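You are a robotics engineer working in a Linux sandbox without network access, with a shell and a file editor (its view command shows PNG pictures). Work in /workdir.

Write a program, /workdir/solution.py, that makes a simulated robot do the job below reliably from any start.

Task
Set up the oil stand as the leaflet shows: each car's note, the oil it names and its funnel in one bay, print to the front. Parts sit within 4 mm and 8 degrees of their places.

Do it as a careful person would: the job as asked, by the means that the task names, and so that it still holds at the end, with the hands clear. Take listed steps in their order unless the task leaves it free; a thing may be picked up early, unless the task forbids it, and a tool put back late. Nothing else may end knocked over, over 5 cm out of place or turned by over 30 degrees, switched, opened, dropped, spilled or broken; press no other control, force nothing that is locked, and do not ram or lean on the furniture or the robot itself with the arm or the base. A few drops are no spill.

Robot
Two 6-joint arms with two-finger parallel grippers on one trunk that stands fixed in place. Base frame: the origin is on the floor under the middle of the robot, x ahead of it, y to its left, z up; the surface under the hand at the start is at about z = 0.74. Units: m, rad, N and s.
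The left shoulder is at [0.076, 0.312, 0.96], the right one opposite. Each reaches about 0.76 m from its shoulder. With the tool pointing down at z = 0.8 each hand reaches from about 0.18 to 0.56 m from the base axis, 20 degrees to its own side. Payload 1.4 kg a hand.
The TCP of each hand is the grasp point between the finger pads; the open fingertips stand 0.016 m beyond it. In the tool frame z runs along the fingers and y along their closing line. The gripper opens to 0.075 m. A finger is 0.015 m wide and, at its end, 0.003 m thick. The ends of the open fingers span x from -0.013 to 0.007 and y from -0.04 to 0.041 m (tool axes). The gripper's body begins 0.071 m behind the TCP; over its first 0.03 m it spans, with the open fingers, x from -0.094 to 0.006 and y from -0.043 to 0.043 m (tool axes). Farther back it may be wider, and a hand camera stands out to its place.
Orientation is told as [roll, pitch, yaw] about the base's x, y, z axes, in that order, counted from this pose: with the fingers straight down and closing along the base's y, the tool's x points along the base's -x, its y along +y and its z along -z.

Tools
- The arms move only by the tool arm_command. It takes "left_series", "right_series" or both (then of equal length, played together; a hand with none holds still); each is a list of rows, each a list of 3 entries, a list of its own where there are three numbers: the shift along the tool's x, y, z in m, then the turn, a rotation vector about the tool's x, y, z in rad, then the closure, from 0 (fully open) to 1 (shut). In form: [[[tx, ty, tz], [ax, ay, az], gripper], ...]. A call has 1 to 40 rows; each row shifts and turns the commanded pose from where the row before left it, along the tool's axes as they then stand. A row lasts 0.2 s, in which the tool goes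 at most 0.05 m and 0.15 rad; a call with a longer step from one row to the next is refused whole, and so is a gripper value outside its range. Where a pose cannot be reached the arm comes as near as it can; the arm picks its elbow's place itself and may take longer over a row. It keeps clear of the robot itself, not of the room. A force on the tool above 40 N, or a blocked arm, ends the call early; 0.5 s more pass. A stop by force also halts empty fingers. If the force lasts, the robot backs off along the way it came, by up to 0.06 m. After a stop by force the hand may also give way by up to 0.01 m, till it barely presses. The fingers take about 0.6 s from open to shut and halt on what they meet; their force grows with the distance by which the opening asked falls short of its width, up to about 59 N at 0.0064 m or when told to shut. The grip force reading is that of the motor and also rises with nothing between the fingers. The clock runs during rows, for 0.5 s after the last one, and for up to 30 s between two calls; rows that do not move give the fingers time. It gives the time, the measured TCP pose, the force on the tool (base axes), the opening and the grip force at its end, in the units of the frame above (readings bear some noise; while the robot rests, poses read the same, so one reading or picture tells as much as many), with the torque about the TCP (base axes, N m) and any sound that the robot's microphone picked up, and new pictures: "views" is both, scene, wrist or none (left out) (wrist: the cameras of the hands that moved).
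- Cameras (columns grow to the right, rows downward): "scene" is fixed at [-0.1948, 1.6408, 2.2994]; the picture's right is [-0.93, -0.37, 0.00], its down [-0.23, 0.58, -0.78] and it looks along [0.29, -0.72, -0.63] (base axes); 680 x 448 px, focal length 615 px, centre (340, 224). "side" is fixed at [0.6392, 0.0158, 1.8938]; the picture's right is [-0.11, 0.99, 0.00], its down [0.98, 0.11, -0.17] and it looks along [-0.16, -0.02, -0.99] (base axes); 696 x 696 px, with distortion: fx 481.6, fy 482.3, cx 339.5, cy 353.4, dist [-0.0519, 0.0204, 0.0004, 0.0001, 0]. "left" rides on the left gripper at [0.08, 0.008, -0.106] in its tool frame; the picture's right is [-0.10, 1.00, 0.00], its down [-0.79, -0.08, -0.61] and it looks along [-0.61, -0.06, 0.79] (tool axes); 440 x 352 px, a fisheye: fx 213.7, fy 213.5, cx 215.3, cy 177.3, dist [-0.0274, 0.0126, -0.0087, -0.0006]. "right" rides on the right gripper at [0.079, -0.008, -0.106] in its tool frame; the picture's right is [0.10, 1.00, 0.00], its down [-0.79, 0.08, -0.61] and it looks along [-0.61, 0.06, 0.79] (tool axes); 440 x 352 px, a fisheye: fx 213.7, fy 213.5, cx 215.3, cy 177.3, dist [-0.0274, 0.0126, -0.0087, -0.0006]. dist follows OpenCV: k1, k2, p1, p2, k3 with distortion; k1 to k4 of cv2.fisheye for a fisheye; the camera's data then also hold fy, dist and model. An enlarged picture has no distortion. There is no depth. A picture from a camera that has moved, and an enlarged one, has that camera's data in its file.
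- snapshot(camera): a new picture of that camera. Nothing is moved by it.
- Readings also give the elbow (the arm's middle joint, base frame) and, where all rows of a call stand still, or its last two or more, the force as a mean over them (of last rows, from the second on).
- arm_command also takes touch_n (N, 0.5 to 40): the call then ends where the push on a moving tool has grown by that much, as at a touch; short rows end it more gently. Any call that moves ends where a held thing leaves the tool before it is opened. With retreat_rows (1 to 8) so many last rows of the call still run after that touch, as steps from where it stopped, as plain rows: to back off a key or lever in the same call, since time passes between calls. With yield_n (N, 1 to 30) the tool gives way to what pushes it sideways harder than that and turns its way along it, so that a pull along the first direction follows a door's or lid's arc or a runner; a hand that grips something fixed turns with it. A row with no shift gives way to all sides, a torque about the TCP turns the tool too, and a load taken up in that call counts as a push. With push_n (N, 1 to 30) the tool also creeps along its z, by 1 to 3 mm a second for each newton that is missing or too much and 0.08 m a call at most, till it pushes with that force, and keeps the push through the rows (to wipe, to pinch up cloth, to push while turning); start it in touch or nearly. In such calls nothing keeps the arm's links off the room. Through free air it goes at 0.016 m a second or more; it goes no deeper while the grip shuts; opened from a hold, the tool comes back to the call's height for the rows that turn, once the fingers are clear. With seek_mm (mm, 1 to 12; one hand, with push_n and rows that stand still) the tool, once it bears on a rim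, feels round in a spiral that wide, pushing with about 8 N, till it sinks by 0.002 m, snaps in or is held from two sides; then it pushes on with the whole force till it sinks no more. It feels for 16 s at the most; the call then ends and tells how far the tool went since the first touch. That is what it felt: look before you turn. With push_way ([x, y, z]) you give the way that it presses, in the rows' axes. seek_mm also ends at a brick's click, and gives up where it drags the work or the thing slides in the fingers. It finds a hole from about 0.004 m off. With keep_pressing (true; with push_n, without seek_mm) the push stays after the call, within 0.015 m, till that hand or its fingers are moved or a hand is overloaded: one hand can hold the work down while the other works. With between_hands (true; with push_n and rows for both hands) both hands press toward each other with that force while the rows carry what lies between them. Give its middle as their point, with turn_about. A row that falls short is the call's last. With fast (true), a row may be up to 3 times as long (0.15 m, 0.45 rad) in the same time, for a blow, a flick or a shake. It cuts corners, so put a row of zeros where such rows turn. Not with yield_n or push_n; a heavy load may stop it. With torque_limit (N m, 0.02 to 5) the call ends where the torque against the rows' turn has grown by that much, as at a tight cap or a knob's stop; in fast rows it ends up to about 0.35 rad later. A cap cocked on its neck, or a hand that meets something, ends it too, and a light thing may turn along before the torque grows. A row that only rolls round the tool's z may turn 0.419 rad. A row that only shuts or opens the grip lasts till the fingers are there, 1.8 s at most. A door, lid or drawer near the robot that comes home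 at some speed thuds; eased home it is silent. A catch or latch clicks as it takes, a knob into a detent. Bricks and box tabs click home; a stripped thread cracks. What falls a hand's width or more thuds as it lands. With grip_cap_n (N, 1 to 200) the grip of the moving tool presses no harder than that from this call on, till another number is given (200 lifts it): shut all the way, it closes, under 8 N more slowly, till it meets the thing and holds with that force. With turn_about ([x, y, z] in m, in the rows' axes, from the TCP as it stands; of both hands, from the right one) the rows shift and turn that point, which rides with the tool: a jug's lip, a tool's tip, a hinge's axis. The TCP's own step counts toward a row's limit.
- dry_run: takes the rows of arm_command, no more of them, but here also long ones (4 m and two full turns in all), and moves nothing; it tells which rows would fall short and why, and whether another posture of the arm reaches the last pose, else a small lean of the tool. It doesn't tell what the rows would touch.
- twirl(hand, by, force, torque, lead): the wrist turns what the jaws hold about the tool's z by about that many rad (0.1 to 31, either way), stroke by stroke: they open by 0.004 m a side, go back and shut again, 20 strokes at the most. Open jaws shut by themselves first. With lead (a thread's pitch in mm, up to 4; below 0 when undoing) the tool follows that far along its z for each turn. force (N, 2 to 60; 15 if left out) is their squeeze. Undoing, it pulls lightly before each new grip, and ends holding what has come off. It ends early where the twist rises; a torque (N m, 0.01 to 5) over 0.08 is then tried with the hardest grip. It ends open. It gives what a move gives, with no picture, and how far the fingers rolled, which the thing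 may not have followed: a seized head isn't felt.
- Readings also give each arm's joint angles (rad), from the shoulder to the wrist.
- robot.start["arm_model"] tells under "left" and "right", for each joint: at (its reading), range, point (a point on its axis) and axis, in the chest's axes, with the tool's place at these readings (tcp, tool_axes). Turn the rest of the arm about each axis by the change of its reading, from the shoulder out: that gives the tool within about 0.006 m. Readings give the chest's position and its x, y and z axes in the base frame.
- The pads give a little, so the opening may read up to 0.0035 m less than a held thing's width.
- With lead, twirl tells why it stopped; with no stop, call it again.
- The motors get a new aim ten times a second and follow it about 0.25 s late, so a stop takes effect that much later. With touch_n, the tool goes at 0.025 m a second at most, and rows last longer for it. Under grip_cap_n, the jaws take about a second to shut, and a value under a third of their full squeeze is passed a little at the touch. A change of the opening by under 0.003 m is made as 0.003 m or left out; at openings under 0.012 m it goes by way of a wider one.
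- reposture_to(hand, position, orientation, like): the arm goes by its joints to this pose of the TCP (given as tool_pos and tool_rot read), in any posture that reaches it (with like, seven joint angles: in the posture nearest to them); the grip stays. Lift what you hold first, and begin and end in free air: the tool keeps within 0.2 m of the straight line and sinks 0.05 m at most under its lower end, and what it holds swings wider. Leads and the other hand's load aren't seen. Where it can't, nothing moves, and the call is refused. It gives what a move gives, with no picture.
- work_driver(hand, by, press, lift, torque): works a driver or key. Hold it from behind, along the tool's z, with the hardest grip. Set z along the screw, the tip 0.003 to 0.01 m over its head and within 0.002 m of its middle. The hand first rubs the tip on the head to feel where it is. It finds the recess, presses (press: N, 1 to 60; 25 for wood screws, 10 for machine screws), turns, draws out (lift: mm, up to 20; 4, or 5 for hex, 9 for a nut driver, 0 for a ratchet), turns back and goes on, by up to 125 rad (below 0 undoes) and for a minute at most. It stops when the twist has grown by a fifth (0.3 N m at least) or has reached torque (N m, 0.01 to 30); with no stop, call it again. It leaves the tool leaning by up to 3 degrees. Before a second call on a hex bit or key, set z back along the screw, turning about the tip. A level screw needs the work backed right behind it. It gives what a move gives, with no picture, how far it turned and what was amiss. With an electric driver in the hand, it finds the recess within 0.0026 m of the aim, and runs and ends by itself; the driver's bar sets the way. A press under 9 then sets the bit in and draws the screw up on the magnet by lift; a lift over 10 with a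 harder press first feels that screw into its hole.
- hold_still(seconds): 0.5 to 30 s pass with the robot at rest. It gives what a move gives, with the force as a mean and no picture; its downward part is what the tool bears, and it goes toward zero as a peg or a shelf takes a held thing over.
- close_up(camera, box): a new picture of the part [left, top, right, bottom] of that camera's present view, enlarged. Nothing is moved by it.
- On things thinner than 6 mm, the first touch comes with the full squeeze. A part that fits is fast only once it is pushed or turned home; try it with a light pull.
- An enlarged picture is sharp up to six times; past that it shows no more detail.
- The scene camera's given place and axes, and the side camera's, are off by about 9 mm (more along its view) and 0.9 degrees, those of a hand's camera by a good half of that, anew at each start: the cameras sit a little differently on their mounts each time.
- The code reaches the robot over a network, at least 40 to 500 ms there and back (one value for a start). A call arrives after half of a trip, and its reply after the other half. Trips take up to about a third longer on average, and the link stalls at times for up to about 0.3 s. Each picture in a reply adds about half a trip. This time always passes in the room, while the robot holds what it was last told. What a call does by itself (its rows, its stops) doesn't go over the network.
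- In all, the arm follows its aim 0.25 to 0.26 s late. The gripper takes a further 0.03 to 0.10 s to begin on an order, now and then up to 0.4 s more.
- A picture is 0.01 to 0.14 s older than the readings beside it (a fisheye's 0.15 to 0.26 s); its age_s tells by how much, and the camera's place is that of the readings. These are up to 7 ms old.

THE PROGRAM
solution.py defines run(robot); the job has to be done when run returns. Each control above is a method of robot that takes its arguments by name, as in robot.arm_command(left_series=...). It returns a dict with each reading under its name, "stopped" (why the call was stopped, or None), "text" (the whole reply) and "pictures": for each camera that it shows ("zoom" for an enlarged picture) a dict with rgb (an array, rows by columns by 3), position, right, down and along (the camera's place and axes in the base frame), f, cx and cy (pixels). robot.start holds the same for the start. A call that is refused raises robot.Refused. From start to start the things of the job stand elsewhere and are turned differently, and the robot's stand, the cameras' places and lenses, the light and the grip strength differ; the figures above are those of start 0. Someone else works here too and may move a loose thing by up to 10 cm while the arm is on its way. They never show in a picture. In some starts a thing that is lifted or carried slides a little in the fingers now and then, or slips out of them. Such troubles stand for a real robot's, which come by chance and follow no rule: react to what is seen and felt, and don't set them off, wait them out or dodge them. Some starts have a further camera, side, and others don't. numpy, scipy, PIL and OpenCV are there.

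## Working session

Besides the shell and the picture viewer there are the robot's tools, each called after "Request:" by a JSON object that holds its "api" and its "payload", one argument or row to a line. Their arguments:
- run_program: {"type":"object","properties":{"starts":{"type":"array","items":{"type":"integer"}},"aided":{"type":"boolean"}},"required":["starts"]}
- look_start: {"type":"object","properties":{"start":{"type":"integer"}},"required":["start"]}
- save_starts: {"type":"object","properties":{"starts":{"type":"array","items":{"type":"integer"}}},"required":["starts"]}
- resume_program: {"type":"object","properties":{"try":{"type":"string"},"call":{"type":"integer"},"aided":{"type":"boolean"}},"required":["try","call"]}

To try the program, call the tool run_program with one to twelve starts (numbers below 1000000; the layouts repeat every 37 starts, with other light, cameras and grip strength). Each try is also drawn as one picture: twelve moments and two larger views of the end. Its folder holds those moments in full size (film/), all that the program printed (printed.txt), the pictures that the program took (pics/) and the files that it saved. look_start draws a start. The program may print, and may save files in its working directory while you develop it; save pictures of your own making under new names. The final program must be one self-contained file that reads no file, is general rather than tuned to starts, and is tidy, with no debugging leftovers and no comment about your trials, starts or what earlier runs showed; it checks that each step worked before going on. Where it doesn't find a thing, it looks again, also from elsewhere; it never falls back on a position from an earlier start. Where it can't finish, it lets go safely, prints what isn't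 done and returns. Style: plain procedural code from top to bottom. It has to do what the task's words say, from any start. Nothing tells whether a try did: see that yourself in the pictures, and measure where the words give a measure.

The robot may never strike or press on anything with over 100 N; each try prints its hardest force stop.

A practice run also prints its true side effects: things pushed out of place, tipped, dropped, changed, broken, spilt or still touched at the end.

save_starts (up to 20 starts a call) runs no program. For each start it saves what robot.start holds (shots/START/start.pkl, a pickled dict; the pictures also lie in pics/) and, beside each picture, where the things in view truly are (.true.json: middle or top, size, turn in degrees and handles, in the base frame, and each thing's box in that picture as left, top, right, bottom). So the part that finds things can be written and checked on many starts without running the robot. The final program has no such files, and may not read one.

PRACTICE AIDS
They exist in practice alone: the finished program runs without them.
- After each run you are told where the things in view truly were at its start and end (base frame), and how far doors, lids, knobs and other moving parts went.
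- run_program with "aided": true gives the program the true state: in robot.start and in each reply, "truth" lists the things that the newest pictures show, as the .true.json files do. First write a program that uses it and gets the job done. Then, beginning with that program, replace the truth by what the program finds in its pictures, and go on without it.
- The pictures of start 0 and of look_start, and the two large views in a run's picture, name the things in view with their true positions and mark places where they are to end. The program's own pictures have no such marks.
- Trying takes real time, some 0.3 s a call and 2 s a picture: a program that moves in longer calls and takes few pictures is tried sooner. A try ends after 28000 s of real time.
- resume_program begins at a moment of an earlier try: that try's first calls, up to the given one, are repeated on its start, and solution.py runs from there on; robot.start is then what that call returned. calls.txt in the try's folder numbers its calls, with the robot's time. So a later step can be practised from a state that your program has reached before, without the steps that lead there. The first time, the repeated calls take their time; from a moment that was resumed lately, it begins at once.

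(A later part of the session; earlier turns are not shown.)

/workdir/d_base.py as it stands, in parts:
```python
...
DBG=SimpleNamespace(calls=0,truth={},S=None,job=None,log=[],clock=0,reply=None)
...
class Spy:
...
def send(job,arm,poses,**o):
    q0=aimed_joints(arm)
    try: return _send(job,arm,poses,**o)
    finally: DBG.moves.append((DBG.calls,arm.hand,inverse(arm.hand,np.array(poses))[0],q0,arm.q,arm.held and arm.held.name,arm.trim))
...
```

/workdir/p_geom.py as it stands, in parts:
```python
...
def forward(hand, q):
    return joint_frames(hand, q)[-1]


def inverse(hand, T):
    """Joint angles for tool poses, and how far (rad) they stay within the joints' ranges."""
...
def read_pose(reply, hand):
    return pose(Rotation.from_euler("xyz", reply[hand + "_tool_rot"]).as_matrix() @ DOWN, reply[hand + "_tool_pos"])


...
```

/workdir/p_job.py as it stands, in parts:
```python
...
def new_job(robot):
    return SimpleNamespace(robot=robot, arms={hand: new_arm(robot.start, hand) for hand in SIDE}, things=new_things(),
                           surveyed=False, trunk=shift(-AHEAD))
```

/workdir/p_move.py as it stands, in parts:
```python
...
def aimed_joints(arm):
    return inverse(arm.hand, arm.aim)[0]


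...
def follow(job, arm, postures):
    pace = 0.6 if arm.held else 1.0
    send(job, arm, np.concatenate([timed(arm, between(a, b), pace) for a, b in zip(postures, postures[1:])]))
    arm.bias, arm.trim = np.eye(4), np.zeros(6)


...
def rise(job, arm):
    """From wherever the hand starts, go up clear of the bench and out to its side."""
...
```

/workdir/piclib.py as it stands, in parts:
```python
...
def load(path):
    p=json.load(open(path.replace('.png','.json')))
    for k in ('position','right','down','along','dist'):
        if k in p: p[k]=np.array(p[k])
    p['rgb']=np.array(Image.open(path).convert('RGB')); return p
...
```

Request:
{"api": "resume_program", "payload": {
  "try": "014_start2",
  "call": 21
}}

```text
start 2: the program ran to its end; ended at 66 s after 2 calls; force stops 0; side effects: none; picture: runs/015_start2/film.png
truly, at the start (base frame, m): drip tray middle [0.35, 0.108, 0.749], turned -80.0 degrees; funnel rail middle [0.263, -0.059, 0.746], turned -92.0 degrees; orange oil note middle [0.46, 0.215, 0.768], turned -90.0 degrees; small grey oil bottle middle [0.613, -0.103, 0.813], turned 12.0 degrees; small orange funnel middle [0.495, -0.232, 0.76], turned 33.0 degrees; blue oil note middle [0.418, 0.215, 0.768], turned -90.0 degrees; small blue oil bottle middle [0.609, 0.01, 0.813], turned -99.0 degrees; small blue funnel middle [0.58, -0.232, 0.76], turned 33.0 degrees; green oil note middle [0.502, 0.215, 0.768], turned -90.0 degrees; small green oil bottle middle [0.706, -0.282, 0.813], turned -22.0 degrees; small green funnel middle [0.4, -0.232, 0.76], turned 147.0 degrees; measuring glass middle [0.27, -0.446, 0.782], turned -90.0 degrees; measuring glass middle [0.335, -0.446, 0.782], turned -90.0 degrees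; measuring glass middle [0.27, -0.378, 0.782], turned -90.0 degrees; measuring glass middle [0.335, -0.378, 0.782], turned -90.0 degrees; yellow timer middle [0.333, -0.565, 0.766], turned -90.0 degrees
truly, at the end (base frame, m): drip tray middle [0.35, 0.108, 0.749], turned -80.0 degrees; funnel rail middle [0.263, -0.059, 0.746], turned -92.0 degrees; orange oil note middle [0.46, 0.215, 0.768], turned -90.0 degrees; small grey oil bottle middle [0.613, -0.103, 0.813], turned 12.0 degrees; small orange funnel middle [0.495, -0.232, 0.76], turned 33.0 degrees; blue oil note middle [0.418, 0.215, 0.768], turned -90.0 degrees; small blue oil bottle middle [0.609, 0.01, 0.813], turned -99.0 degrees; small blue funnel middle [0.58, -0.232, 0.76], turned 33.0 degrees; green oil note middle [0.502, 0.215, 0.768], turned -90.0 degrees; small green oil bottle middle [0.706, -0.282, 0.813], turned -22.0 degrees; small green funnel middle [0.4, -0.232, 0.76], turned 147.0 degrees; measuring glass middle [0.27, -0.378, 0.782], turned -90.0 degrees; measuring glass middle [0.335, -0.378, 0.782], turned -90.0 degrees; measuring glass middle [0.27, -0.446, 0.782], turned -90.0 degrees; measuring glass middle [0.335, -0.446, 0.782], turned -90.0 degrees; orange flow cup middle [0.409, -0.378, 0.771], turned -90.0 degrees
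right hand would fall short: row 25, 26, 27, 28, 29, 30 (row 25: the arm would meet the robot's body; short by 0.002 m and 0.052 rad; no clear posture reaches the last pose from here)
clock: 65.8
left_tool_pos: [0.1848, 0.4741, 1.0382]
left_tool_rot: [0.005, -0.187, 0.948]
left_contact_force: [-0.1, 0.4, 0.3]
left_torque: [0.01, 0.01, 0.02]
left_gripper_width: 0.075
left_grasp_force: 0.1
left_joint angles: [-0.944, -0.197, 0.0, 1.752, 1.398, 1.576, 0.003]
left_elbow: [0.042, 0.274, 1.2189]
right_tool_pos: [0.2166, -0.2454, 1.0133]
right_tool_rot: [0.59, 0.644, -1.662]
right_contact_force: [-0.2, -1.2, -0.1]
right_torque: [0.02, 0.0, 0.01]
right_gripper_width: 0.075
right_grasp_force: 0.0
right_joint angles: [-0.794, -0.876, 0.0, 2.522, 1.347, 0.737, 1.134]
right_elbow: [-0.0679, -0.17, 1.129]
right hand out of reach, approached as far as the arm can: row 25 (row 25: the arm would meet the robot's body; short by 0.002 m and 0.052 rad)
right joints allow a turn about the tool's z of: [0.0, -1.745]
chest position: [-0.0002, 0.0001, 0.96]
chest axes: [[1.0, 0.0, 0.0], [0.0, 1.0, 0.0], [0.0, 0.0, 1.0]]
dict_keys(['stopped', 'text', 'clock', 'left_tool_pos', 'left_tool_rot', 'left_contact_force', 'left_torque', 'left_gripper_width', 'left_grasp_force', 'left_joint angles', 'left_elbow', 'right_tool_pos', 'right_tool_rot', 'right_contact_force', 'right_torque', 'right_gripper_width', 'right_grasp_force', 'right_joint angles', 'right_elbow', 'right hand out of reach, approached as far as the arm can', "right joints allow a turn about the tool's z of", 'chest position', 'chest axes', 'pictures'])
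```

```bash
cd /workdir && cat > d_b.py <<'E'
np.set_printoptions(precision=2,suppress=True,linewidth=190)
def run(robot):
    job=DBG.job=new_job(Spy(robot)); arm=job.arms['left']; out=[]
    q0=vec(-0.53,0.75,0.95,1.04,-0.2,-1.05); T=forward('left',q0); print(T[:3,3])
    rise(job,arm)
    r=job.robot.reposture_to(hand='left',position=T[:3,3].tolist(),orientation=Rotation.from_matrix(T[:3,:3]@DOWN).as_euler('xyz').tolist()); print(r['text'][:200], r['clock'])
    arm.aim=T
    def go(tag,Q):
        r=send(job,arm,forward('left',np.array(Q))); out.append((tag,Q[-1],arm.q,inverse('left',read_pose(r,'left'))[0],r['clock']))
    for i in range(5): go('rest',[q0])
    d=np.radians(0.12)*vec(1,1,-1,1,1,1)
    for i in list(range(1,13))+list(range(11,-13,-1))+list(range(-11,1)): go('stair',[q0+i*d])
    for n in (2,8):
      for i in range(6):
        e=vec(1,-1,1,1,1,1)*np.radians(2)
        go('away',[q0+e/2,q0+e]); go('back%d'%n,[q0+e*(1-t)**2 for t in np.linspace(0,1,n+1)[1:]]); go('rest',[q0])
    pickle.dump(out,open('out.pkl','wb'))
E
./mk sol d_base.py d_b.py
```

```text
(no output)
```

Request:
{"api": "run_program", "payload": {
  "starts": [2]
}}

```text
start 2: the program ran to its end; ended at 89 s after 91 calls; force stops 1, the hardest at 40 N; side effects: none; picture: runs/016_start2/film.png
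truly, at the start (base frame, m): drip tray middle [0.35, 0.108, 0.749], turned -80.0 degrees; funnel rail middle [0.263, -0.059, 0.746], turned -92.0 degrees; orange oil note middle [0.46, 0.215, 0.768], turned -90.0 degrees; small grey oil bottle middle [0.613, -0.103, 0.813], turned 12.0 degrees; small orange funnel middle [0.495, -0.232, 0.76], turned 33.0 degrees; blue oil note middle [0.418, 0.215, 0.768], turned -90.0 degrees; small blue oil bottle middle [0.609, 0.01, 0.813], turned -99.0 degrees; small blue funnel middle [0.58, -0.232, 0.76], turned 33.0 degrees; green oil note middle [0.502, 0.215, 0.768], turned -90.0 degrees; small green oil bottle middle [0.706, -0.282, 0.813], turned -22.0 degrees; small green funnel middle [0.4, -0.232, 0.76], turned 147.0 degrees; measuring glass middle [0.27, -0.446, 0.782], turned -90.0 degrees; measuring glass middle [0.335, -0.446, 0.782], turned -90.0 degrees; measuring glass middle [0.27, -0.378, 0.782], turned -90.0 degrees; measuring glass middle [0.335, -0.378, 0.782], turned -90.0 degrees; yellow timer middle [0.333, -0.565, 0.766], turned -90.0 degrees
truly, at the end (base frame, m): drip tray middle [0.35, 0.108, 0.749], turned -80.0 degrees; funnel rail middle [0.263, -0.059, 0.746], turned -92.0 degrees; orange oil note middle [0.46, 0.215, 0.768], turned -90.0 degrees; small grey oil bottle middle [0.613, -0.103, 0.813], turned 12.0 degrees; small orange funnel middle [0.495, -0.232, 0.76], turned 33.0 degrees; blue oil note middle [0.418, 0.215, 0.768], turned -90.0 degrees; small blue oil bottle middle [0.609, 0.01, 0.813], turned -99.0 degrees; small blue funnel middle [0.58, -0.232, 0.76], turned 33.0 degrees; green oil note middle [0.502, 0.215, 0.768], turned -90.0 degrees; small green oil bottle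 middle [0.706, -0.282, 0.813], turned -22.0 degrees; small green funnel middle [0.4, -0.232, 0.76], turned 147.0 degrees; measuring glass middle [0.27, -0.446, 0.782], turned -90.0 degrees; measuring glass middle [0.335, -0.446, 0.782], turned -90.0 degrees; spray bottle middle [0.559, 0.57, 1.083], turned -70.0 degrees; measuring glass middle [0.27, -0.378, 0.782], turned -90.0 degrees; measuring glass middle [0.335, -0.378, 0.782], turned -90.0 degrees
[0.52 0.04 0.95]
   STOP call 2 stopped (left hand): the force on the tool passed its limit at 40 N (the readings are from after the stop); the commanded pose is now the measured one
clock: 5.5
left_tool_pos: [0.3444, 0.4429, 1.0313]
left_tool_rot: [0.023, -0.262, 0.082]
left_contact_force: [-1.1, -0.6, -1.3]
left_torque: [-0.02, 0.05, -0.02]
left_gripper_width: 0.075
left_grasp_f 5.5
```

```bash
cd /workdir && cat > t4.py <<'E'
o=pickle.load(open(sys.argv[1]+'/out.pkl','rb')); q0=o[0][1]
for tag,Q,q,qi,c in o: print('%-6s'%tag,'%5.2f'%np.degrees(Q-q0)[0],' '.join('%5.2f'%v for v in np.degrees(qi-q0)),'| err',' '.join('%5.2f'%v for v in np.degrees(qi-Q)),'|',((forward('left',qi)-forward('left',Q))[:3,3]*1e3).round(1))
E
./mk t4.py runs/016_start2
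```

```text
rest    0.00 56.50 -36.16 30.44 14.19  7.40 39.55 | err 56.50 -36.16 30.44 14.19  7.40 39.55 | [-171.7  405.8   83.9]
rest    0.00 56.50 -36.16 30.47 14.17  7.40 39.55 | err 56.50 -36.16 30.47 14.17  7.40 39.55 | [-171.7  405.8   83.8]
rest    0.00 56.50 -36.16 30.47 14.17  7.40 39.55 | err 56.50 -36.16 30.47 14.17  7.40 39.55 | [-171.7  405.8   83.8]
rest    0.00 56.50 -36.16 30.47 14.17  7.40 39.55 | err 56.50 -36.16 30.47 14.17  7.40 39.55 | [-171.7  405.8   83.8]
rest    0.00 56.50 -36.16 30.47 14.17  7.40 39.55 | err 56.50 -36.16 30.47 14.17  7.40 39.55 | [-171.7  405.8   83.8]
stair   0.12 56.58 -36.16 30.47 14.17  7.39 39.53 | err 56.46 -36.28 30.59 14.05  7.27 39.41 | [-172.5  404.9   84.3]
stair   0.24 56.84 -36.31 30.81 13.61  7.24 39.53 | err 56.60 -36.55 31.05 13.37  7.00 39.29 | [-172.5  405.    84.3]
stair   0.36 56.71 -36.33 30.85 13.66  7.71 39.76 | err 56.35 -36.69 31.21 13.30  7.35 39.40 | [-173.7  403.9   84.7]
stair   0.48 57.01 -36.34 31.00 13.32  7.59 39.65 | err 56.53 -36.82 31.48 12.84  7.11 39.17 | [-174.   404.2   84.8]
stair   0.60 57.18 -36.29 31.25 13.45  7.60 39.73 | err 56.58 -36.89 31.85 12.85  7.00 39.13 | [-176.2  403.1   83.8]
stair   0.72 57.33 -36.39 31.58 13.35  7.58 39.90 | err 56.61 -37.11 32.30 12.63  6.86 39.18 | [-177.8  402.    83.3]
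stair   0.84 57.27 -36.56 31.98 13.35  7.79 40.10 | err 56.43 -37.40 32.82 12.51  6.95 39.26 | [-179.9  400.1   82.9]
stair   0.96 57.71 -36.61 32.18 13.39  7.62 40.10 | err 56.75 -37.57 33.14 12.43  6.66 39.14 | [-182.1  400.1   82.7]
stair   1.08 57.90 -36.63 32.30 13.42  7.64 40.24 | err 56.82 -37.71 33.38 12.34  6.56 39.16 | [-183.6  399.3   82.9]
stair   1.20 58.07 -36.73 32.59 13.44  7.70 40.34 | err 56.87 -37.93 33.79 12.24  6.50 39.14 | [-185.7  398.3   82.5]
stair   1.32 58.30 -36.91 32.77 13.41  7.62 40.34 | err 56.98 -38.23 34.09 12.09  6.30 39.02 | [-187.3  397.6   83.1]
stair   1.44 58.33 -36.87 32.73 13.87  7.88 40.44 | err 56.89 -38.31 34.17 12.43  6.44 39.00 | [-189.8  396.2   83.6]
stair   1.32 58.17 -36.79 32.68 13.90  8.05 40.52 | err 56.85 -38.11 34.00 12.58  6.73 39.20 | [-189.   397.2   82.8]
stair   1.20 58.12 -36.79 32.42 13.87  8.00 40.49 | err 56.92 -37.99 33.62 12.67  6.80 39.29 | [-187.4  398.6   83.5]
stair   1.08 58.22 -36.78 32.40 13.65  7.95 40.41 | err 57.14 -37.86 33.48 12.57  6.87 39.33 | [-186.2  400.8   83.1]
stair   0.96 57.90 -36.61 31.99 13.77  7.96 40.40 | err 56.94 -37.57 32.95 12.81  7.00 39.44 | [-183.9  401.2   83.5]
stair   0.84 57.71 -36.67 32.07 13.26  7.94 40.35 | err 56.87 -37.51 32.91 12.42  7.10 39.51 | [-181.3  402.4   83.1]
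stair   0.72 57.52 -36.66 32.04 13.32  8.02 40.36 | err 56.80 -37.38 32.76 12.60  7.30 39.64 | [-180.4  402.9   82.6]
stair   0.60 57.35 -36.54 31.81 13.13  8.00 40.27 | err 56.75 -37.14 32.41 12.53  7.40 39.67 | [-177.9  404.2   82.6]
stair   0.48 57.22 -36.48 31.51 13.18  7.84 40.20 | err 56.74 -36.96 31.99 12.70  7.36 39.72 | [-176.   404.9   83.2]
stair   0.36 57.02 -36.05 30.83 13.44  7.95 40.11 | err 56.66 -36.41 31.19 13.08  7.59 39.75 | [-173.6  406.4   83.4]
stair   0.24 56.78 -36.25 31.02 13.05  8.03 40.10 | err 56.54 -36.49 31.26 12.81  7.79 39.86 | [-171.8  407.1   83.2]
stair   0.12 57.06 -36.20 30.86 13.25  7.59 39.72 | err 56.94 -36.32 30.98 13.13  7.47 39.60 | [-171.7  408.8   83. ]
stair   0.00 56.83 -36.11 30.82 13.26  7.60 39.66 | err 56.83 -36.11 30.82 13.26  7.60 39.66 | [-170.3  409.1   82.2]
stair  -0.12 56.73 -36.09 30.44 13.81  7.75 39.74 | err 56.85 -35.97 30.32 13.93  7.87 39.86 | [-170.7  409.8   83.1]
stair  -0.24 56.65 -36.02 30.25 14.14  7.67 39.58 | err 56.89 -35.78 30.01 14.38  7.91 39.82 | [-170.4  410.3   83. ]
stair  -0.36 56.72 -35.84 29.97 14.55  7.65 39.48 | err 57.08 -35.48 29.61 14.91  8.01 39.84 | [-170.5  411.7   82.6]
stair  -0.48 56.68 -35.73 29.77 14.79  7.42 39.34 | err 57.16 -35.25 29.29 15.27  7.90 39.82 | [-169.7  412.2   82.4]
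stair  -0.60 56.66 -35.84 29.93 14.62  7.59 39.25 | err 57.26 -35.24 29.33 15.22  8.19 39.85 | [-169.2  414.    81.7]
stair  -0.72 56.66 -35.72 29.77 14.78  7.55 39.35 | err 57.38 -35.00 29.05 15.50  8.27 40.07 | [-168.6  415.1   81.2]
stair  -0.84 56.66 -35.58 29.35 15.52  7.34 39.04 | err 57.50 -34.74 28.51 16.36  8.18 39.88 | [-169.2  415.4   81.6]
stair  -0.96 56.63 -35.58 29.28 15.59  7.32 38.96 | err 57.59 -34.62 28.32 16.55  8.28 39.92 | [-168.6  416.5   81.3]
stair  -1.08 56.62 -35.53 29.25 15.63  7.35 39.02 | err 57.70 -34.45 28.17 16.71  8.43 40.10 | [-168.   417.8   80.7]
stair  -1.20 56.58 -35.52 29.11 15.99  7.37 38.70 | err 57.78 -34.32 27.91 17.19  8.57 39.90 | [-168.2  418.7   80.6]
stair  -1.32 56.58 -35.55 29.06 16.13  7.36 38.58 | err 57.90 -34.23 27.74 17.45  8.68 39.90 | [-168.   419.9   80.4]
stair  -1.44 56.55 -35.39 28.82 16.46  7.36 38.65 | err 57.99 -33.95 27.38 17.90  8.80 40.09 | [-167.7  420.8   80. ]
stair  -1.32 56.56 -35.40 28.81 16.48  7.36 38.64 | err 57.88 -34.08 27.49 17.80  8.68 39.96 | [-168.4  419.5   80.7]
stair  -1.20 56.57 -35.52 29.07 16.07  7.39 38.71 | err 57.77 -34.32 27.87 17.27  8.59 39.91 | [-168.4  418.6   80.7]
stair  -1.08 56.58 -35.51 29.06 16.08  7.39 38.69 | err 57.66 -34.43 27.98 17.16  8.47 39.77 | [-169.1  417.4   81.3]
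stair  -0.96 56.59 -35.50 29.13 15.94  7.40 38.86 | err 57.55 -34.54 28.17 16.90  8.36 39.82 | [-169.4  416.2   81.5]
stair  -0.84 56.60 -35.49 29.09 15.96  7.40 38.85 | err 57.44 -34.65 28.25 16.80  8.24 39.69 | [-170.   415.    82.2]
stair  -0.72 56.68 -35.66 29.39 15.47  7.43 39.08 | err 57.40 -34.94 28.67 16.19  8.15 39.80 | [-169.9  414.4   82.5]
stair  -0.60 56.60 -35.75 29.63 15.07  7.61 39.19 | err 57.20 -35.15 29.03 15.67  8.21 39.79 | [-169.8  413.4   82.5]
stair  -0.48 56.64 -35.82 29.80 14.81  7.69 39.49 | err 57.12 -35.34 29.32 15.29  8.17 39.97 | [-170.2  412.5   82.7]
stair  -0.36 56.68 -35.91 29.95 14.72  7.76 39.34 | err 57.04 -35.55 29.59 15.08  8.12 39.70 | [-171.2  411.6   83. ]
stair  -0.24 56.72 -36.01 30.20 14.07  7.62 39.36 | err 56.96 -35.77 29.96 14.31  7.86 39.60 | [-170.1  410.9   83.2]
stair  -0.12 56.71 -35.97 30.16 14.12  7.84 39.63 | err 56.83 -35.85 30.04 14.24  7.96 39.75 | [-171.   409.9   83.7]
stair   0.00 56.71 -35.97 30.16 14.12  7.84 39.63 | err 56.71 -35.97 30.16 14.12  7.84 39.63 | [-171.5  408.6   84.3]
away    2.00 58.06 -38.01 30.60 17.79  7.98 41.54 | err 56.06 -36.01 28.60 15.79  5.98 39.54 | [-189.4  376.6   87.9]
back2   0.00 56.74 -36.59 30.40 13.19  7.90 39.73 | err 56.74 -36.59 30.40 13.19  7.90 39.73 | [-169.5  409.9   86.8]
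rest    0.00 56.75 -36.60 30.39 13.22  7.90 39.72 | err 56.75 -36.60 30.39 13.22  7.90 39.72 | [-169.6  409.9   86.9]
away    2.00 58.04 -38.12 31.06 17.75  8.00 41.70 | err 56.04 -36.12 29.06 15.75  6.00 39.70 | [-190.6  375.8   86.4]
back2   0.00 56.77 -36.37 30.64 13.13  7.97 39.83 | err 56.77 -36.37 30.64 13.13  7.97 39.83 | [-169.9  410.    84.5]
rest    0.00 56.77 -36.39 30.69 13.11  7.97 39.82 | err 56.77 -36.39 30.69 13.11  7.97 39.82 | [-170.   410.    84.4]
away    2.00 57.78 -38.43 31.17 17.44  8.08 41.77 | err 55.78 -36.43 29.17 15.44  6.08 39.77 | [-189.6  375.    87.5]
back2   0.00 56.85 -36.04 30.21 13.70  7.88 39.54 | err 56.85 -36.04 30.21 13.70  7.88 39.54 | [-170.5  410.2   84.6]
rest    0.00 56.85 -36.01 30.17 13.75  7.92 39.59 | err 56.85 -36.01 30.17 13.75  7.92 39.59 | [-170.6  410.2   84.6]
away    2.00 58.11 -37.73 30.80 17.62  8.00 41.69 | err 56.11 -35.73 28.80 15.62  6.00 39.69 | [-189.1  377.    85.7]
back2   0.00 56.76 -36.19 30.42 13.20  7.89 39.56 | err 56.76 -36.19 30.42 13.20  7.89 39.56 | [-169.2  410.3   84.6]
rest    0.00 56.77 -36.21 30.44 13.20  7.89 39.55 | err 56.77 -36.21 30.44 13.20  7.89 39.55 | [-169.3  410.3   84.6]
away    2.00 57.87 -38.21 31.09 17.38  8.03 41.96 | err 55.87 -36.21 29.09 15.38  6.03 39.96 | [-189.   375.5   86.8]
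back2   0.00 56.66 -36.15 30.35 13.53  7.94 39.73 | err 56.66 -36.15 30.35 13.53  7.94 39.73 | [-170.   409.3   84.6]
rest    0.00 56.68 -36.23 30.44 13.46  7.92 39.72 | err 56.68 -36.23 30.44 13.46  7.92 39.72 | [-170.1  409.3   84.6]
away    2.00 57.93 -38.00 30.79 17.78  7.99 41.82 | err 55.93 -36.00 28.79 15.78  5.99 39.82 | [-189.5  375.6   87. ]
back2   0.00 57.09 -35.99 29.72 14.21  7.68 39.58 | err 57.09 -35.99 29.72 14.21  7.68 39.58 | [-171.3  410.6   86.4]
rest    0.00 56.88 -35.85 29.55 14.39  7.62 39.60 | err 56.88 -35.85 29.55 14.39  7.62 39.60 | [-170.7  409.4   86.4]
away    2.00 58.01 -38.10 30.63 17.77  7.88 41.76 | err 56.01 -36.10 28.63 15.77  5.88 39.76 | [-189.2  375.9   88.2]
back8   0.00 56.76 -36.06 30.24 13.62  7.73 39.53 | err 56.76 -36.06 30.24 13.62  7.73 39.53 | [-169.9  409.4   84.6]
rest    0.00 56.76 -36.06 30.21 13.65  7.73 39.53 | err 56.76 -36.06 30.21 13.65  7.73 39.53 | [-169.9  409.4   84.7]
away    2.00 57.61 -38.09 30.81 17.72  8.38 41.86 | err 55.61 -36.09 28.81 15.72  6.38 39.86 | [-189.2  375.1   87.4]
back8   0.00 56.73 -35.99 30.23 13.75  7.91 39.86 | err 56.73 -35.99 30.23 13.75  7.91 39.86 | [-170.4  409.3   84.2]
rest    0.00 56.78 -35.97 30.18 13.82  7.79 39.81 | err 56.78 -35.97 30.18 13.82  7.79 39.81 | [-170.5  409.2   84.3]
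away    2.00 58.08 -38.06 30.86 17.55  7.90 41.74 | err 56.08 -36.06 28.86 15.55  5.90 39.74 | [-189.2  376.4   87. ]
back8   0.00 56.88 -35.89 29.81 14.17  7.62 39.60 | err 56.88 -35.89 29.81 14.17  7.62 39.60 | [-170.7  409.4   85.5]
rest    0.00 56.88 -35.89 29.81 14.17  7.62 39.60 | err 56.88 -35.89 29.81 14.17  7.62 39.60 | [-170.7  409.4   85.5]
away    2.00 57.70 -37.63 30.25 17.84  8.30 41.99 | err 55.70 -35.63 28.25 15.84  6.30 39.99 | [-187.6  376.1   87.6]
back8   0.00 56.89 -35.91 29.95 13.82  7.90 39.61 | err 56.89 -35.91 29.95 13.82  7.90 39.61 | [-170.2  410.6   85.1]
rest    0.00 56.90 -35.93 29.97 13.82  7.90 39.60 | err 56.90 -35.93 29.97 13.82  7.90 39.60 | [-170.3  410.6   85.1]
away    2.00 58.05 -38.20 31.01 17.30  8.07 41.57 | err 56.05 -36.20 29.01 15.30  6.07 39.57 | [-189.   377.    87.1]
back8   0.00 56.68 -36.03 29.99 14.11  7.98 39.57 | err 56.68 -36.03 29.99 14.11  7.98 39.57 | [-171.1  409.1   85.4]
rest    0.00 56.66 -36.03 29.97 14.13  7.98 39.59 | err 56.66 -36.03 29.97 14.13  7.98 39.59 | [-171.1  409.    85.5]
away    2.00 57.85 -37.83 30.66 17.69  8.14 42.01 | err 55.85 -35.83 28.66 15.69  6.14 40.01 | [-188.6  375.9   86.8]
back8   0.00 56.71 -36.06 29.92 14.08  7.70 39.67 | err 56.71 -36.06 29.92 14.08  7.70 39.67 | [-170.5  408.6   85.9]
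rest    0.00 56.71 -36.06 29.92 14.08  7.70 39.67 | err 56.71 -36.06 29.92 14.08  7.70 39.67 | [-170.5  408.6   85.9]
```

```bash
cd /workdir && python - <<'E'
s=open('d_b.py').read()
s=s.replace("    rise(job,arm)\n","    rise(job,arm); follow(job,arm,[aimed_joints(arm),vec(-0.53,0,1.5,1.04,-0.2,-0.5),q0]); print(np.degrees(arm.q-q0))\n")
open('d_b.py','w').write(s)
E
./mk sol d_base.py d_b.py
```

```text
(no output)
```

Request:
{"api": "run_program", "payload": {
  "starts": [2]
}}

```text
start 2: the program ran to its end; ended at 95 s after 92 calls; force stops 0; side effects: none; picture: runs/017_start2/film.png
truly, at the start (base frame, m): drip tray middle [0.35, 0.108, 0.749], turned -80.0 degrees; funnel rail middle [0.263, -0.059, 0.746], turned -92.0 degrees; orange oil note middle [0.46, 0.215, 0.768], turned -90.0 degrees; small grey oil bottle middle [0.613, -0.103, 0.813], turned 12.0 degrees; small orange funnel middle [0.495, -0.232, 0.76], turned 33.0 degrees; blue oil note middle [0.418, 0.215, 0.768], turned -90.0 degrees; small blue oil bottle middle [0.609, 0.01, 0.813], turned -99.0 degrees; small blue funnel middle [0.58, -0.232, 0.76], turned 33.0 degrees; green oil note middle [0.502, 0.215, 0.768], turned -90.0 degrees; small green oil bottle middle [0.706, -0.282, 0.813], turned -22.0 degrees; small green funnel middle [0.4, -0.232, 0.76], turned 147.0 degrees; measuring glass middle [0.27, -0.446, 0.782], turned -90.0 degrees; measuring glass middle [0.335, -0.446, 0.782], turned -90.0 degrees; measuring glass middle [0.27, -0.378, 0.782], turned -90.0 degrees; measuring glass middle [0.335, -0.378, 0.782], turned -90.0 degrees; yellow timer middle [0.333, -0.565, 0.766], turned -90.0 degrees
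truly, at the end (base frame, m): drip tray middle [0.35, 0.108, 0.749], turned -80.0 degrees; funnel rail middle [0.263, -0.059, 0.746], turned -92.0 degrees; orange oil note middle [0.46, 0.215, 0.768], turned -90.0 degrees; small grey oil bottle middle [0.613, -0.103, 0.813], turned 12.0 degrees; small orange funnel middle [0.495, -0.232, 0.76], turned 33.0 degrees; blue oil note middle [0.418, 0.215, 0.768], turned -90.0 degrees; small blue oil bottle middle [0.609, 0.01, 0.813], turned -99.0 degrees; small blue funnel middle [0.58, -0.232, 0.76], turned 33.0 degrees; green oil note middle [0.502, 0.215, 0.768], turned -90.0 degrees; small green oil bottle middle [0.706, -0.282, 0.813], turned -22.0 degrees; small green funnel middle [0.4, -0.232, 0.76], turned 147.0 degrees; measuring glass middle [0.27, -0.446, 0.782], turned -90.0 degrees; measuring glass middle [0.335, -0.446, 0.782], turned -90.0 degrees; measuring glass middle [0.27, -0.378, 0.782], turned -90.0 degrees; measuring glass middle [0.335, -0.378, 0.782], turned -90.0 degrees; yellow timer middle [0.333, -0.565, 0.766], turned -90.0 degrees
[0.52 0.04 0.95]
[ 0.06 -0.97  0.69  0.   -0.05  0.06]
clock: 12.2
left_tool_pos: [0.5148, 0.0383, 0.9494]
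left_tool_rot: [0.269, -0.363, -1.67]
left_contact_force: [-0.5, 0.4, 0.0]
left_torque: [-0.02, 0.01, 0.02]
left_gripper_width: 0.075
left_grasp_for 12.2
```

```bash
cd /workdir && ./mk t4.py runs/017_start2 | cut -c1-120
```

```text
rest    0.00  0.00 -0.50  0.40  0.00 -0.08  0.05 | err  0.00 -0.50  0.40  0.00 -0.08  0.05 | [-1.3  0.5  2.1]
rest    0.00  0.00 -0.50  0.40  0.00 -0.08  0.05 | err  0.00 -0.50  0.40  0.00 -0.08  0.05 | [-1.3  0.5  2.1]
rest    0.00  0.00 -0.50  0.40  0.00 -0.08  0.05 | err  0.00 -0.50  0.40  0.00 -0.08  0.05 | [-1.3  0.5  2.1]
rest    0.00  0.00 -0.50  0.40  0.00 -0.08  0.05 | err  0.00 -0.50  0.40  0.00 -0.08  0.05 | [-1.3  0.5  2.1]
rest    0.00  0.00 -0.50  0.40  0.00 -0.08  0.05 | err  0.00 -0.50  0.40  0.00 -0.08  0.05 | [-1.3  0.5  2.1]
stair   0.12  0.11  0.06 -0.59  0.59 -0.02  0.05 | err -0.01 -0.06 -0.47  0.47 -0.14 -0.07 | [-0.4 -0.3  2.6]
stair   0.24  0.09  0.08  0.05 -0.15  0.03  0.31 | err -0.15 -0.16  0.29 -0.39 -0.21  0.07 | [-0.5 -2.   0.3]
stair   0.36  0.24  0.26 -0.31  0.40  0.09  0.20 | err -0.12 -0.10  0.05  0.04 -0.27 -0.16 | [-1.1 -1.5  0.6]
stair   0.48  0.38  0.27 -0.27  0.34  0.08  0.17 | err -0.10 -0.21  0.21 -0.14 -0.40 -0.31 | [-0.9 -1.8  0.9]
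stair   0.60  0.46  0.45 -0.87  1.04  0.23  0.24 | err -0.14 -0.15 -0.27  0.44 -0.37 -0.36 | [-1.6 -1.7  2.3]
stair   0.72  0.57  0.68 -1.11  1.03  0.47  0.76 | err -0.15 -0.04 -0.39  0.31 -0.25  0.04 | [-0.9 -1.9  2.1]
stair   0.84  0.72  0.63 -1.02  1.00  0.46  0.73 | err -0.12 -0.21 -0.18  0.16 -0.38 -0.11 | [-1.  -2.   2.7]
stair   0.96  0.81  0.71 -1.12  1.08  0.56  0.71 | err -0.15 -0.25 -0.16  0.12 -0.40 -0.25 | [-0.9 -2.3  3. ]
stair   1.08  0.90  0.68 -1.02  1.02  0.86  0.82 | err -0.18 -0.40  0.06 -0.06 -0.22 -0.26 | [-0.8 -2.1  3.3]
stair   1.20  1.12  0.67 -0.54  0.79  1.03  0.88 | err -0.08 -0.53  0.66 -0.41 -0.17 -0.32 | [-0.8 -0.8  1.5]
stair   1.32  1.25  0.91 -0.90  1.20  1.05  0.77 | err -0.07 -0.41  0.42 -0.12 -0.27 -0.55 | [-1.  -0.8  1.4]
stair   1.44  1.28  0.91 -0.89  1.22  1.41  1.33 | err -0.16 -0.53  0.55 -0.22 -0.03 -0.11 | [-1.4 -0.9  1.9]
stair   1.32  1.30  0.80 -0.63  0.84  1.30  1.29 | err -0.02 -0.52  0.69 -0.48 -0.02 -0.03 | [-0.4 -0.   1.2]
stair   1.20  1.05  0.85 -0.82  1.01  1.38  1.34 | err -0.15 -0.35  0.38 -0.19  0.18  0.14 | [-0.9 -0.5  1.2]
stair   1.08  1.11  0.83 -0.83  0.98  1.35  1.14 | err  0.03 -0.25  0.25 -0.10  0.27  0.06 | [0.1 1.1 1. ]
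stair   0.96  1.01  0.80 -0.77  0.94  1.35  1.13 | err  0.05 -0.16  0.19 -0.02  0.39  0.17 | [0.1 1.7 0.3]
stair   0.84  0.99  0.72 -0.21  0.32  1.18  1.00 | err  0.15 -0.12  0.63 -0.52  0.34  0.16 | [ 0.9  2.2 -1.8]
stair   0.72  0.90  0.81 -0.19  0.20  1.05  1.02 | err  0.18  0.09  0.53 -0.52  0.33  0.30 | [ 1.2  2.2 -3.2]
stair   0.60  0.74  0.82 -0.17  0.23  1.02  1.00 | err  0.14  0.22  0.43 -0.37  0.42  0.40 | [ 0.8  2.2 -3.9]
stair   0.48  0.73  0.69 -0.09  0.22  0.75  0.46 | err  0.25  0.21  0.39 -0.26  0.27 -0.02 | [ 1.2  2.9 -3.7]
stair   0.36  0.65  0.67 -0.50  0.45  0.61  0.36 | err  0.29  0.31 -0.14  0.09  0.25  0.00 | [ 1.7  3.  -2.1]
stair   0.24  0.57  0.63 -0.35  0.29  0.52  0.42 | err  0.33  0.39 -0.11  0.05  0.28  0.18 | [ 1.9  3.4 -2.8]
stair   0.12  0.22  0.63 -0.32  0.27  0.48  0.32 | err  0.10  0.51 -0.20  0.15  0.36  0.20 | [ 0.8  1.8 -3.6]
stair   0.00  0.17  0.53 -0.30  0.32  0.34  0.25 | err  0.17  0.53 -0.30  0.32  0.34  0.25 | [ 0.8  2.4 -3.4]
stair  -0.12  0.16  0.01  0.57 -0.37  0.01  0.17 | err  0.28  0.13  0.45 -0.25  0.13  0.29 | [ 0.7  2.9 -3.4]
stair  -0.24  0.02  0.15  0.06  0.03 -0.24 -0.37 | err  0.26  0.39 -0.18  0.27  0.00 -0.13 | [ 0.8  2.3 -2.7]
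stair  -0.36 -0.11  0.04 -0.01 -0.05 -0.24 -0.33 | err  0.25  0.40 -0.37  0.31  0.12  0.03 | [ 1.3  2.3 -1.9]
stair  -0.48 -0.27  0.03  0.01 -0.08 -0.31 -0.37 | err  0.21  0.51 -0.47  0.40  0.17  0.11 | [ 1.1  2.1 -2.4]
stair  -0.60 -0.41 -0.00  0.12 -0.22 -0.47 -0.34 | err  0.19  0.60 -0.48  0.38  0.13  0.26 | [ 1.   1.8 -3.1]
stair  -0.72 -0.43  0.12 -0.21  0.03 -0.46 -0.45 | err  0.29  0.84 -0.93  0.75  0.26  0.27 | [ 1.7  2.9 -3.1]
stair  -0.84 -0.65 -0.36  0.66 -0.71 -0.96 -0.83 | err  0.19  0.48 -0.18  0.13 -0.12  0.01 | [ 0.7  1.2 -3.4]
stair  -0.96 -0.72 -0.38  0.76 -0.81 -0.93 -0.76 | err  0.24  0.58 -0.20  0.15  0.03  0.20 | [ 1.   2.  -4.3]
stair  -1.08 -0.96 -0.35  0.57 -0.67 -0.82 -0.88 | err  0.12  0.73 -0.51  0.41  0.26  0.20 | [ 0.8  1.6 -4.1]
stair  -1.20 -1.15 -0.26  0.38 -0.52 -0.96 -1.01 | err  0.05  0.94 -0.82  0.68  0.24  0.19 | [ 0.5  1.  -4.6]
stair  -1.32 -1.28 -0.59  0.83 -1.07 -1.26 -1.11 | err  0.04  0.73 -0.49  0.25  0.06  0.21 | [ 0.7  0.2 -4. ]
stair  -1.44 -1.41 -0.95  1.21 -1.29 -1.14 -1.22 | err  0.03  0.49 -0.23  0.15  0.30  0.22 | [ 0.6  1.  -3.3]
stair  -1.32 -1.16 -0.95  1.27 -1.39 -1.34 -1.27 | err  0.16  0.37 -0.05 -0.07 -0.02  0.05 | [ 1.1  1.  -2.8]
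stair  -1.20 -1.24 -0.92  0.65 -0.69 -1.31 -1.25 | err -0.04  0.28 -0.55  0.51 -0.11 -0.05 | [-0.4 -0.5  0. ]
stair  -1.08 -1.10 -0.89  0.64 -0.71 -1.23 -1.01 | err -0.02  0.19 -0.44  0.37 -0.15  0.07 | [-0.4 -0.6  0.4]
stair  -0.96 -1.05 -0.87  0.66 -0.75 -1.25 -1.05 | err -0.09  0.09 -0.30  0.21 -0.29 -0.09 | [-0.7 -1.6  0.6]
stair  -0.84 -0.94 -0.88  0.67 -0.75 -1.16 -0.97 | err -0.10 -0.04 -0.17  0.09 -0.32 -0.13 | [-0.7 -1.7  1.2]
stair  -0.72 -0.87 -0.75  0.21 -0.35 -0.97 -0.94 | err -0.15 -0.03 -0.51  0.37 -0.25 -0.22 | [-0.6 -2.   2.8]
stair  -0.60 -0.81 -0.58  0.09 -0.23 -0.86 -0.98 | err -0.21  0.02 -0.51  0.37 -0.26 -0.38 | [-0.8 -2.5  2.3]
stair  -0.48 -0.79 -0.70  0.28 -0.35 -0.54 -0.50 | err -0.31 -0.22 -0.20  0.13 -0.06 -0.02 | [-1.3 -2.7  3. ]
stair  -0.36 -0.51 -0.60  0.02 -0.18 -0.59 -0.61 | err -0.15 -0.24 -0.34  0.18 -0.23 -0.25 | [-0.4 -2.   3.8]
stair  -0.24 -0.43 -0.67  0.19 -0.27 -0.38 -0.39 | err -0.19 -0.43 -0.05 -0.03 -0.14 -0.15 | [-0.7 -2.1  4.2]
stair  -0.12 -0.27 -0.58  0.26 -0.19 -0.23 -0.40 | err -0.15 -0.46  0.14 -0.07 -0.11 -0.28 | [-0.8 -1.4  3.4]
stair   0.00 -0.17 -0.66  0.48 -0.34 -0.22 -0.38 | err -0.17 -0.66  0.48 -0.34 -0.22 -0.38 | [-1.  -1.8  3.6]
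away    2.00  1.92 -1.78  2.02  1.89  1.64  1.68 | err -0.08  0.22  0.02 -0.11 -0.36 -0.32 | [-0.3 -1.7 -1.9]
back2   0.00  0.07 -0.71  0.80 -0.21  0.41  0.04 | err  0.07 -0.71  0.80 -0.21  0.41  0.04 | [-0.7  2.6  2. ]
rest    0.00  0.08 -0.68  0.73 -0.17  0.40  0.04 | err  0.08 -0.68  0.73 -0.17  0.40  0.04 | [-0.6  2.6  2.1]
away    2.00  1.73 -1.51  2.50  1.72  1.79  1.66 | err -0.27  0.49  0.50 -0.28 -0.21 -0.34 | [-1.8 -2.2 -6.6]
back2   0.00  0.17 -0.31 -0.14  0.34  0.09  0.13 | err  0.17 -0.31 -0.14  0.34  0.09  0.13 | [0.1 2.  3.1]
rest    0.00  0.15 -0.44  0.04  0.19  0.16  0.17 | err  0.15 -0.44  0.04  0.19  0.16  0.17 | [0.1 2.  3.4]
away    2.00  1.84 -1.67  2.01  1.99  1.78  1.84 | err -0.16  0.33  0.01 -0.01 -0.22 -0.16 | [-0.9 -1.8 -2.9]
back2   0.00  0.02 -0.79  0.51 -0.25  0.39  0.18 | err  0.02 -0.79  0.51 -0.25  0.39  0.18 | [-0.   1.5  4.4]
rest    0.00  0.05 -0.77  0.55 -0.27  0.37  0.20 | err  0.05 -0.77  0.55 -0.27  0.37  0.20 | [-0.   1.7  4. ]
away    2.00  1.76 -1.39  1.32  2.37  1.74  1.87 | err -0.24  0.61 -0.68  0.37 -0.26 -0.13 | [-0.5 -2.9 -1.9]
back2   0.00  0.26 -0.68  0.15  0.09  0.08  0.04 | err  0.26 -0.68  0.15  0.09  0.08  0.04 | [0.6 2.7 5. ]
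rest    0.00  0.24 -0.51 -0.05  0.27  0.18  0.10 | err  0.24 -0.51 -0.05  0.27  0.18  0.10 | [0.6 2.8 4.5]
away    2.00  2.02 -1.62  2.07  1.70  1.47  1.61 | err  0.02  0.38  0.07 -0.30 -0.53 -0.39 | [ 0.5 -1.6 -3.3]
back2   0.00  0.09 -0.33 -0.10  0.28  0.23  0.08 | err  0.09 -0.33 -0.10  0.28  0.23  0.08 | [0.1 1.7 3.1]
rest    0.00  0.10 -0.46  0.09  0.12  0.28  0.09 | err  0.10 -0.46  0.09  0.12  0.28  0.09 | [0.2 1.9 3.4]
away    2.00  1.98 -1.45  1.76  2.12  1.64  1.53 | err -0.02  0.55 -0.24  0.12 -0.36 -0.47 | [-0.  -1.2 -3.5]
back2   0.00  0.14 -0.38 -0.58  0.75  0.31  0.03 | err  0.14 -0.38 -0.58  0.75  0.31  0.03 | [0.3 2.4 5.7]
rest    0.00  0.14 -0.38 -0.56  0.70  0.36  0.13 | err  0.14 -0.38 -0.56  0.70  0.36  0.13 | [0.4 2.5 5.6]
away    2.00  1.94 -1.67  1.73  2.31  1.68  1.58 | err -0.06  0.33 -0.27  0.31 -0.32 -0.42 | [-0.7 -1.1 -1.7]
back8   0.00  0.15 -0.36  0.23  0.06  0.48  0.33 | err  0.15 -0.36  0.23  0.06  0.48  0.33 | [0.3 2.9 1.8]
rest    0.00  0.15 -0.36  0.23  0.06  0.48  0.33 | err  0.15 -0.36  0.23  0.06  0.48  0.33 | [0.3 2.9 1.8]
away    2.00  1.96 -1.38  1.85  1.86  1.69  1.74 | err -0.04  0.62 -0.15 -0.14 -0.31 -0.26 | [ 0.5 -1.6 -4.3]
back8   0.00 -0.04 -0.21 -0.22  0.04  0.44  0.35 | err -0.04 -0.21 -0.22  0.04  0.44  0.35 | [0.8 0.5 3.1]
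rest    0.00  0.02 -0.08 -0.28  0.13  0.30  0.38 | err  0.02 -0.08 -0.28  0.13  0.30  0.38 | [0.7 0.7 2.1]
away    2.00  1.57 -1.31  1.47  2.38  1.77  1.75 | err -0.43  0.69 -0.53  0.38 -0.23 -0.25 | [-1.7 -4.  -3.4]
back8   0.00  0.16  0.26 -1.16  1.08  0.09  0.16 | err  0.16  0.26 -1.16  1.08  0.09  0.16 | [0.5 1.7 2.9]
rest    0.00  0.16  0.26 -1.16  1.08  0.09  0.16 | err  0.16  0.26 -1.16  1.08  0.09  0.16 | [0.5 1.7 2.9]
away    2.00  1.97 -1.17  1.13  2.25  1.65  1.65 | err -0.03  0.83 -0.87  0.25 -0.35 -0.35 | [ 1.4 -2.  -2.6]
back8   0.00  0.03  0.29 -0.71  0.50  0.24  0.28 | err  0.03  0.29 -0.71  0.50  0.24  0.28 | [0.7 0.7 0.8]
rest    0.00  0.08  0.27 -0.73  0.54  0.15  0.20 | err  0.08  0.27 -0.73  0.54  0.15  0.20 | [0.8 0.9 1.1]
away    2.00  1.73 -1.10  1.12  2.28  1.86  2.05 | err -0.27  0.90 -0.88  0.28 -0.14  0.05 | [ 0.3 -3.4 -3.2]
back8   0.00  0.04  0.18 -1.07  0.93  0.39  0.24 | err  0.04  0.18 -1.07  0.93  0.39  0.24 | [0.6 1.4 3.3]
rest    0.00  0.04  0.18 -1.10  0.96  0.39  0.24 | err  0.04  0.18 -1.10  0.96  0.39  0.24 | [0.6 1.4 3.4]
away    2.00  1.72 -1.49  1.82  1.83  1.95  1.85 | err -0.28  0.51 -0.18 -0.17 -0.05 -0.15 | [-0.  -2.9 -3.2]
back8   0.00  0.26 -0.32  0.05 -0.00  0.30  0.33 | err  0.26 -0.32  0.05 -0.00  0.30  0.33 | [1.3 2.9 2.5]
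rest    0.00  0.11 -0.35  0.05  0.06  0.22  0.32 | err  0.11 -0.35  0.05  0.06  0.22  0.32 | [0.3 1.6 2.7]
```

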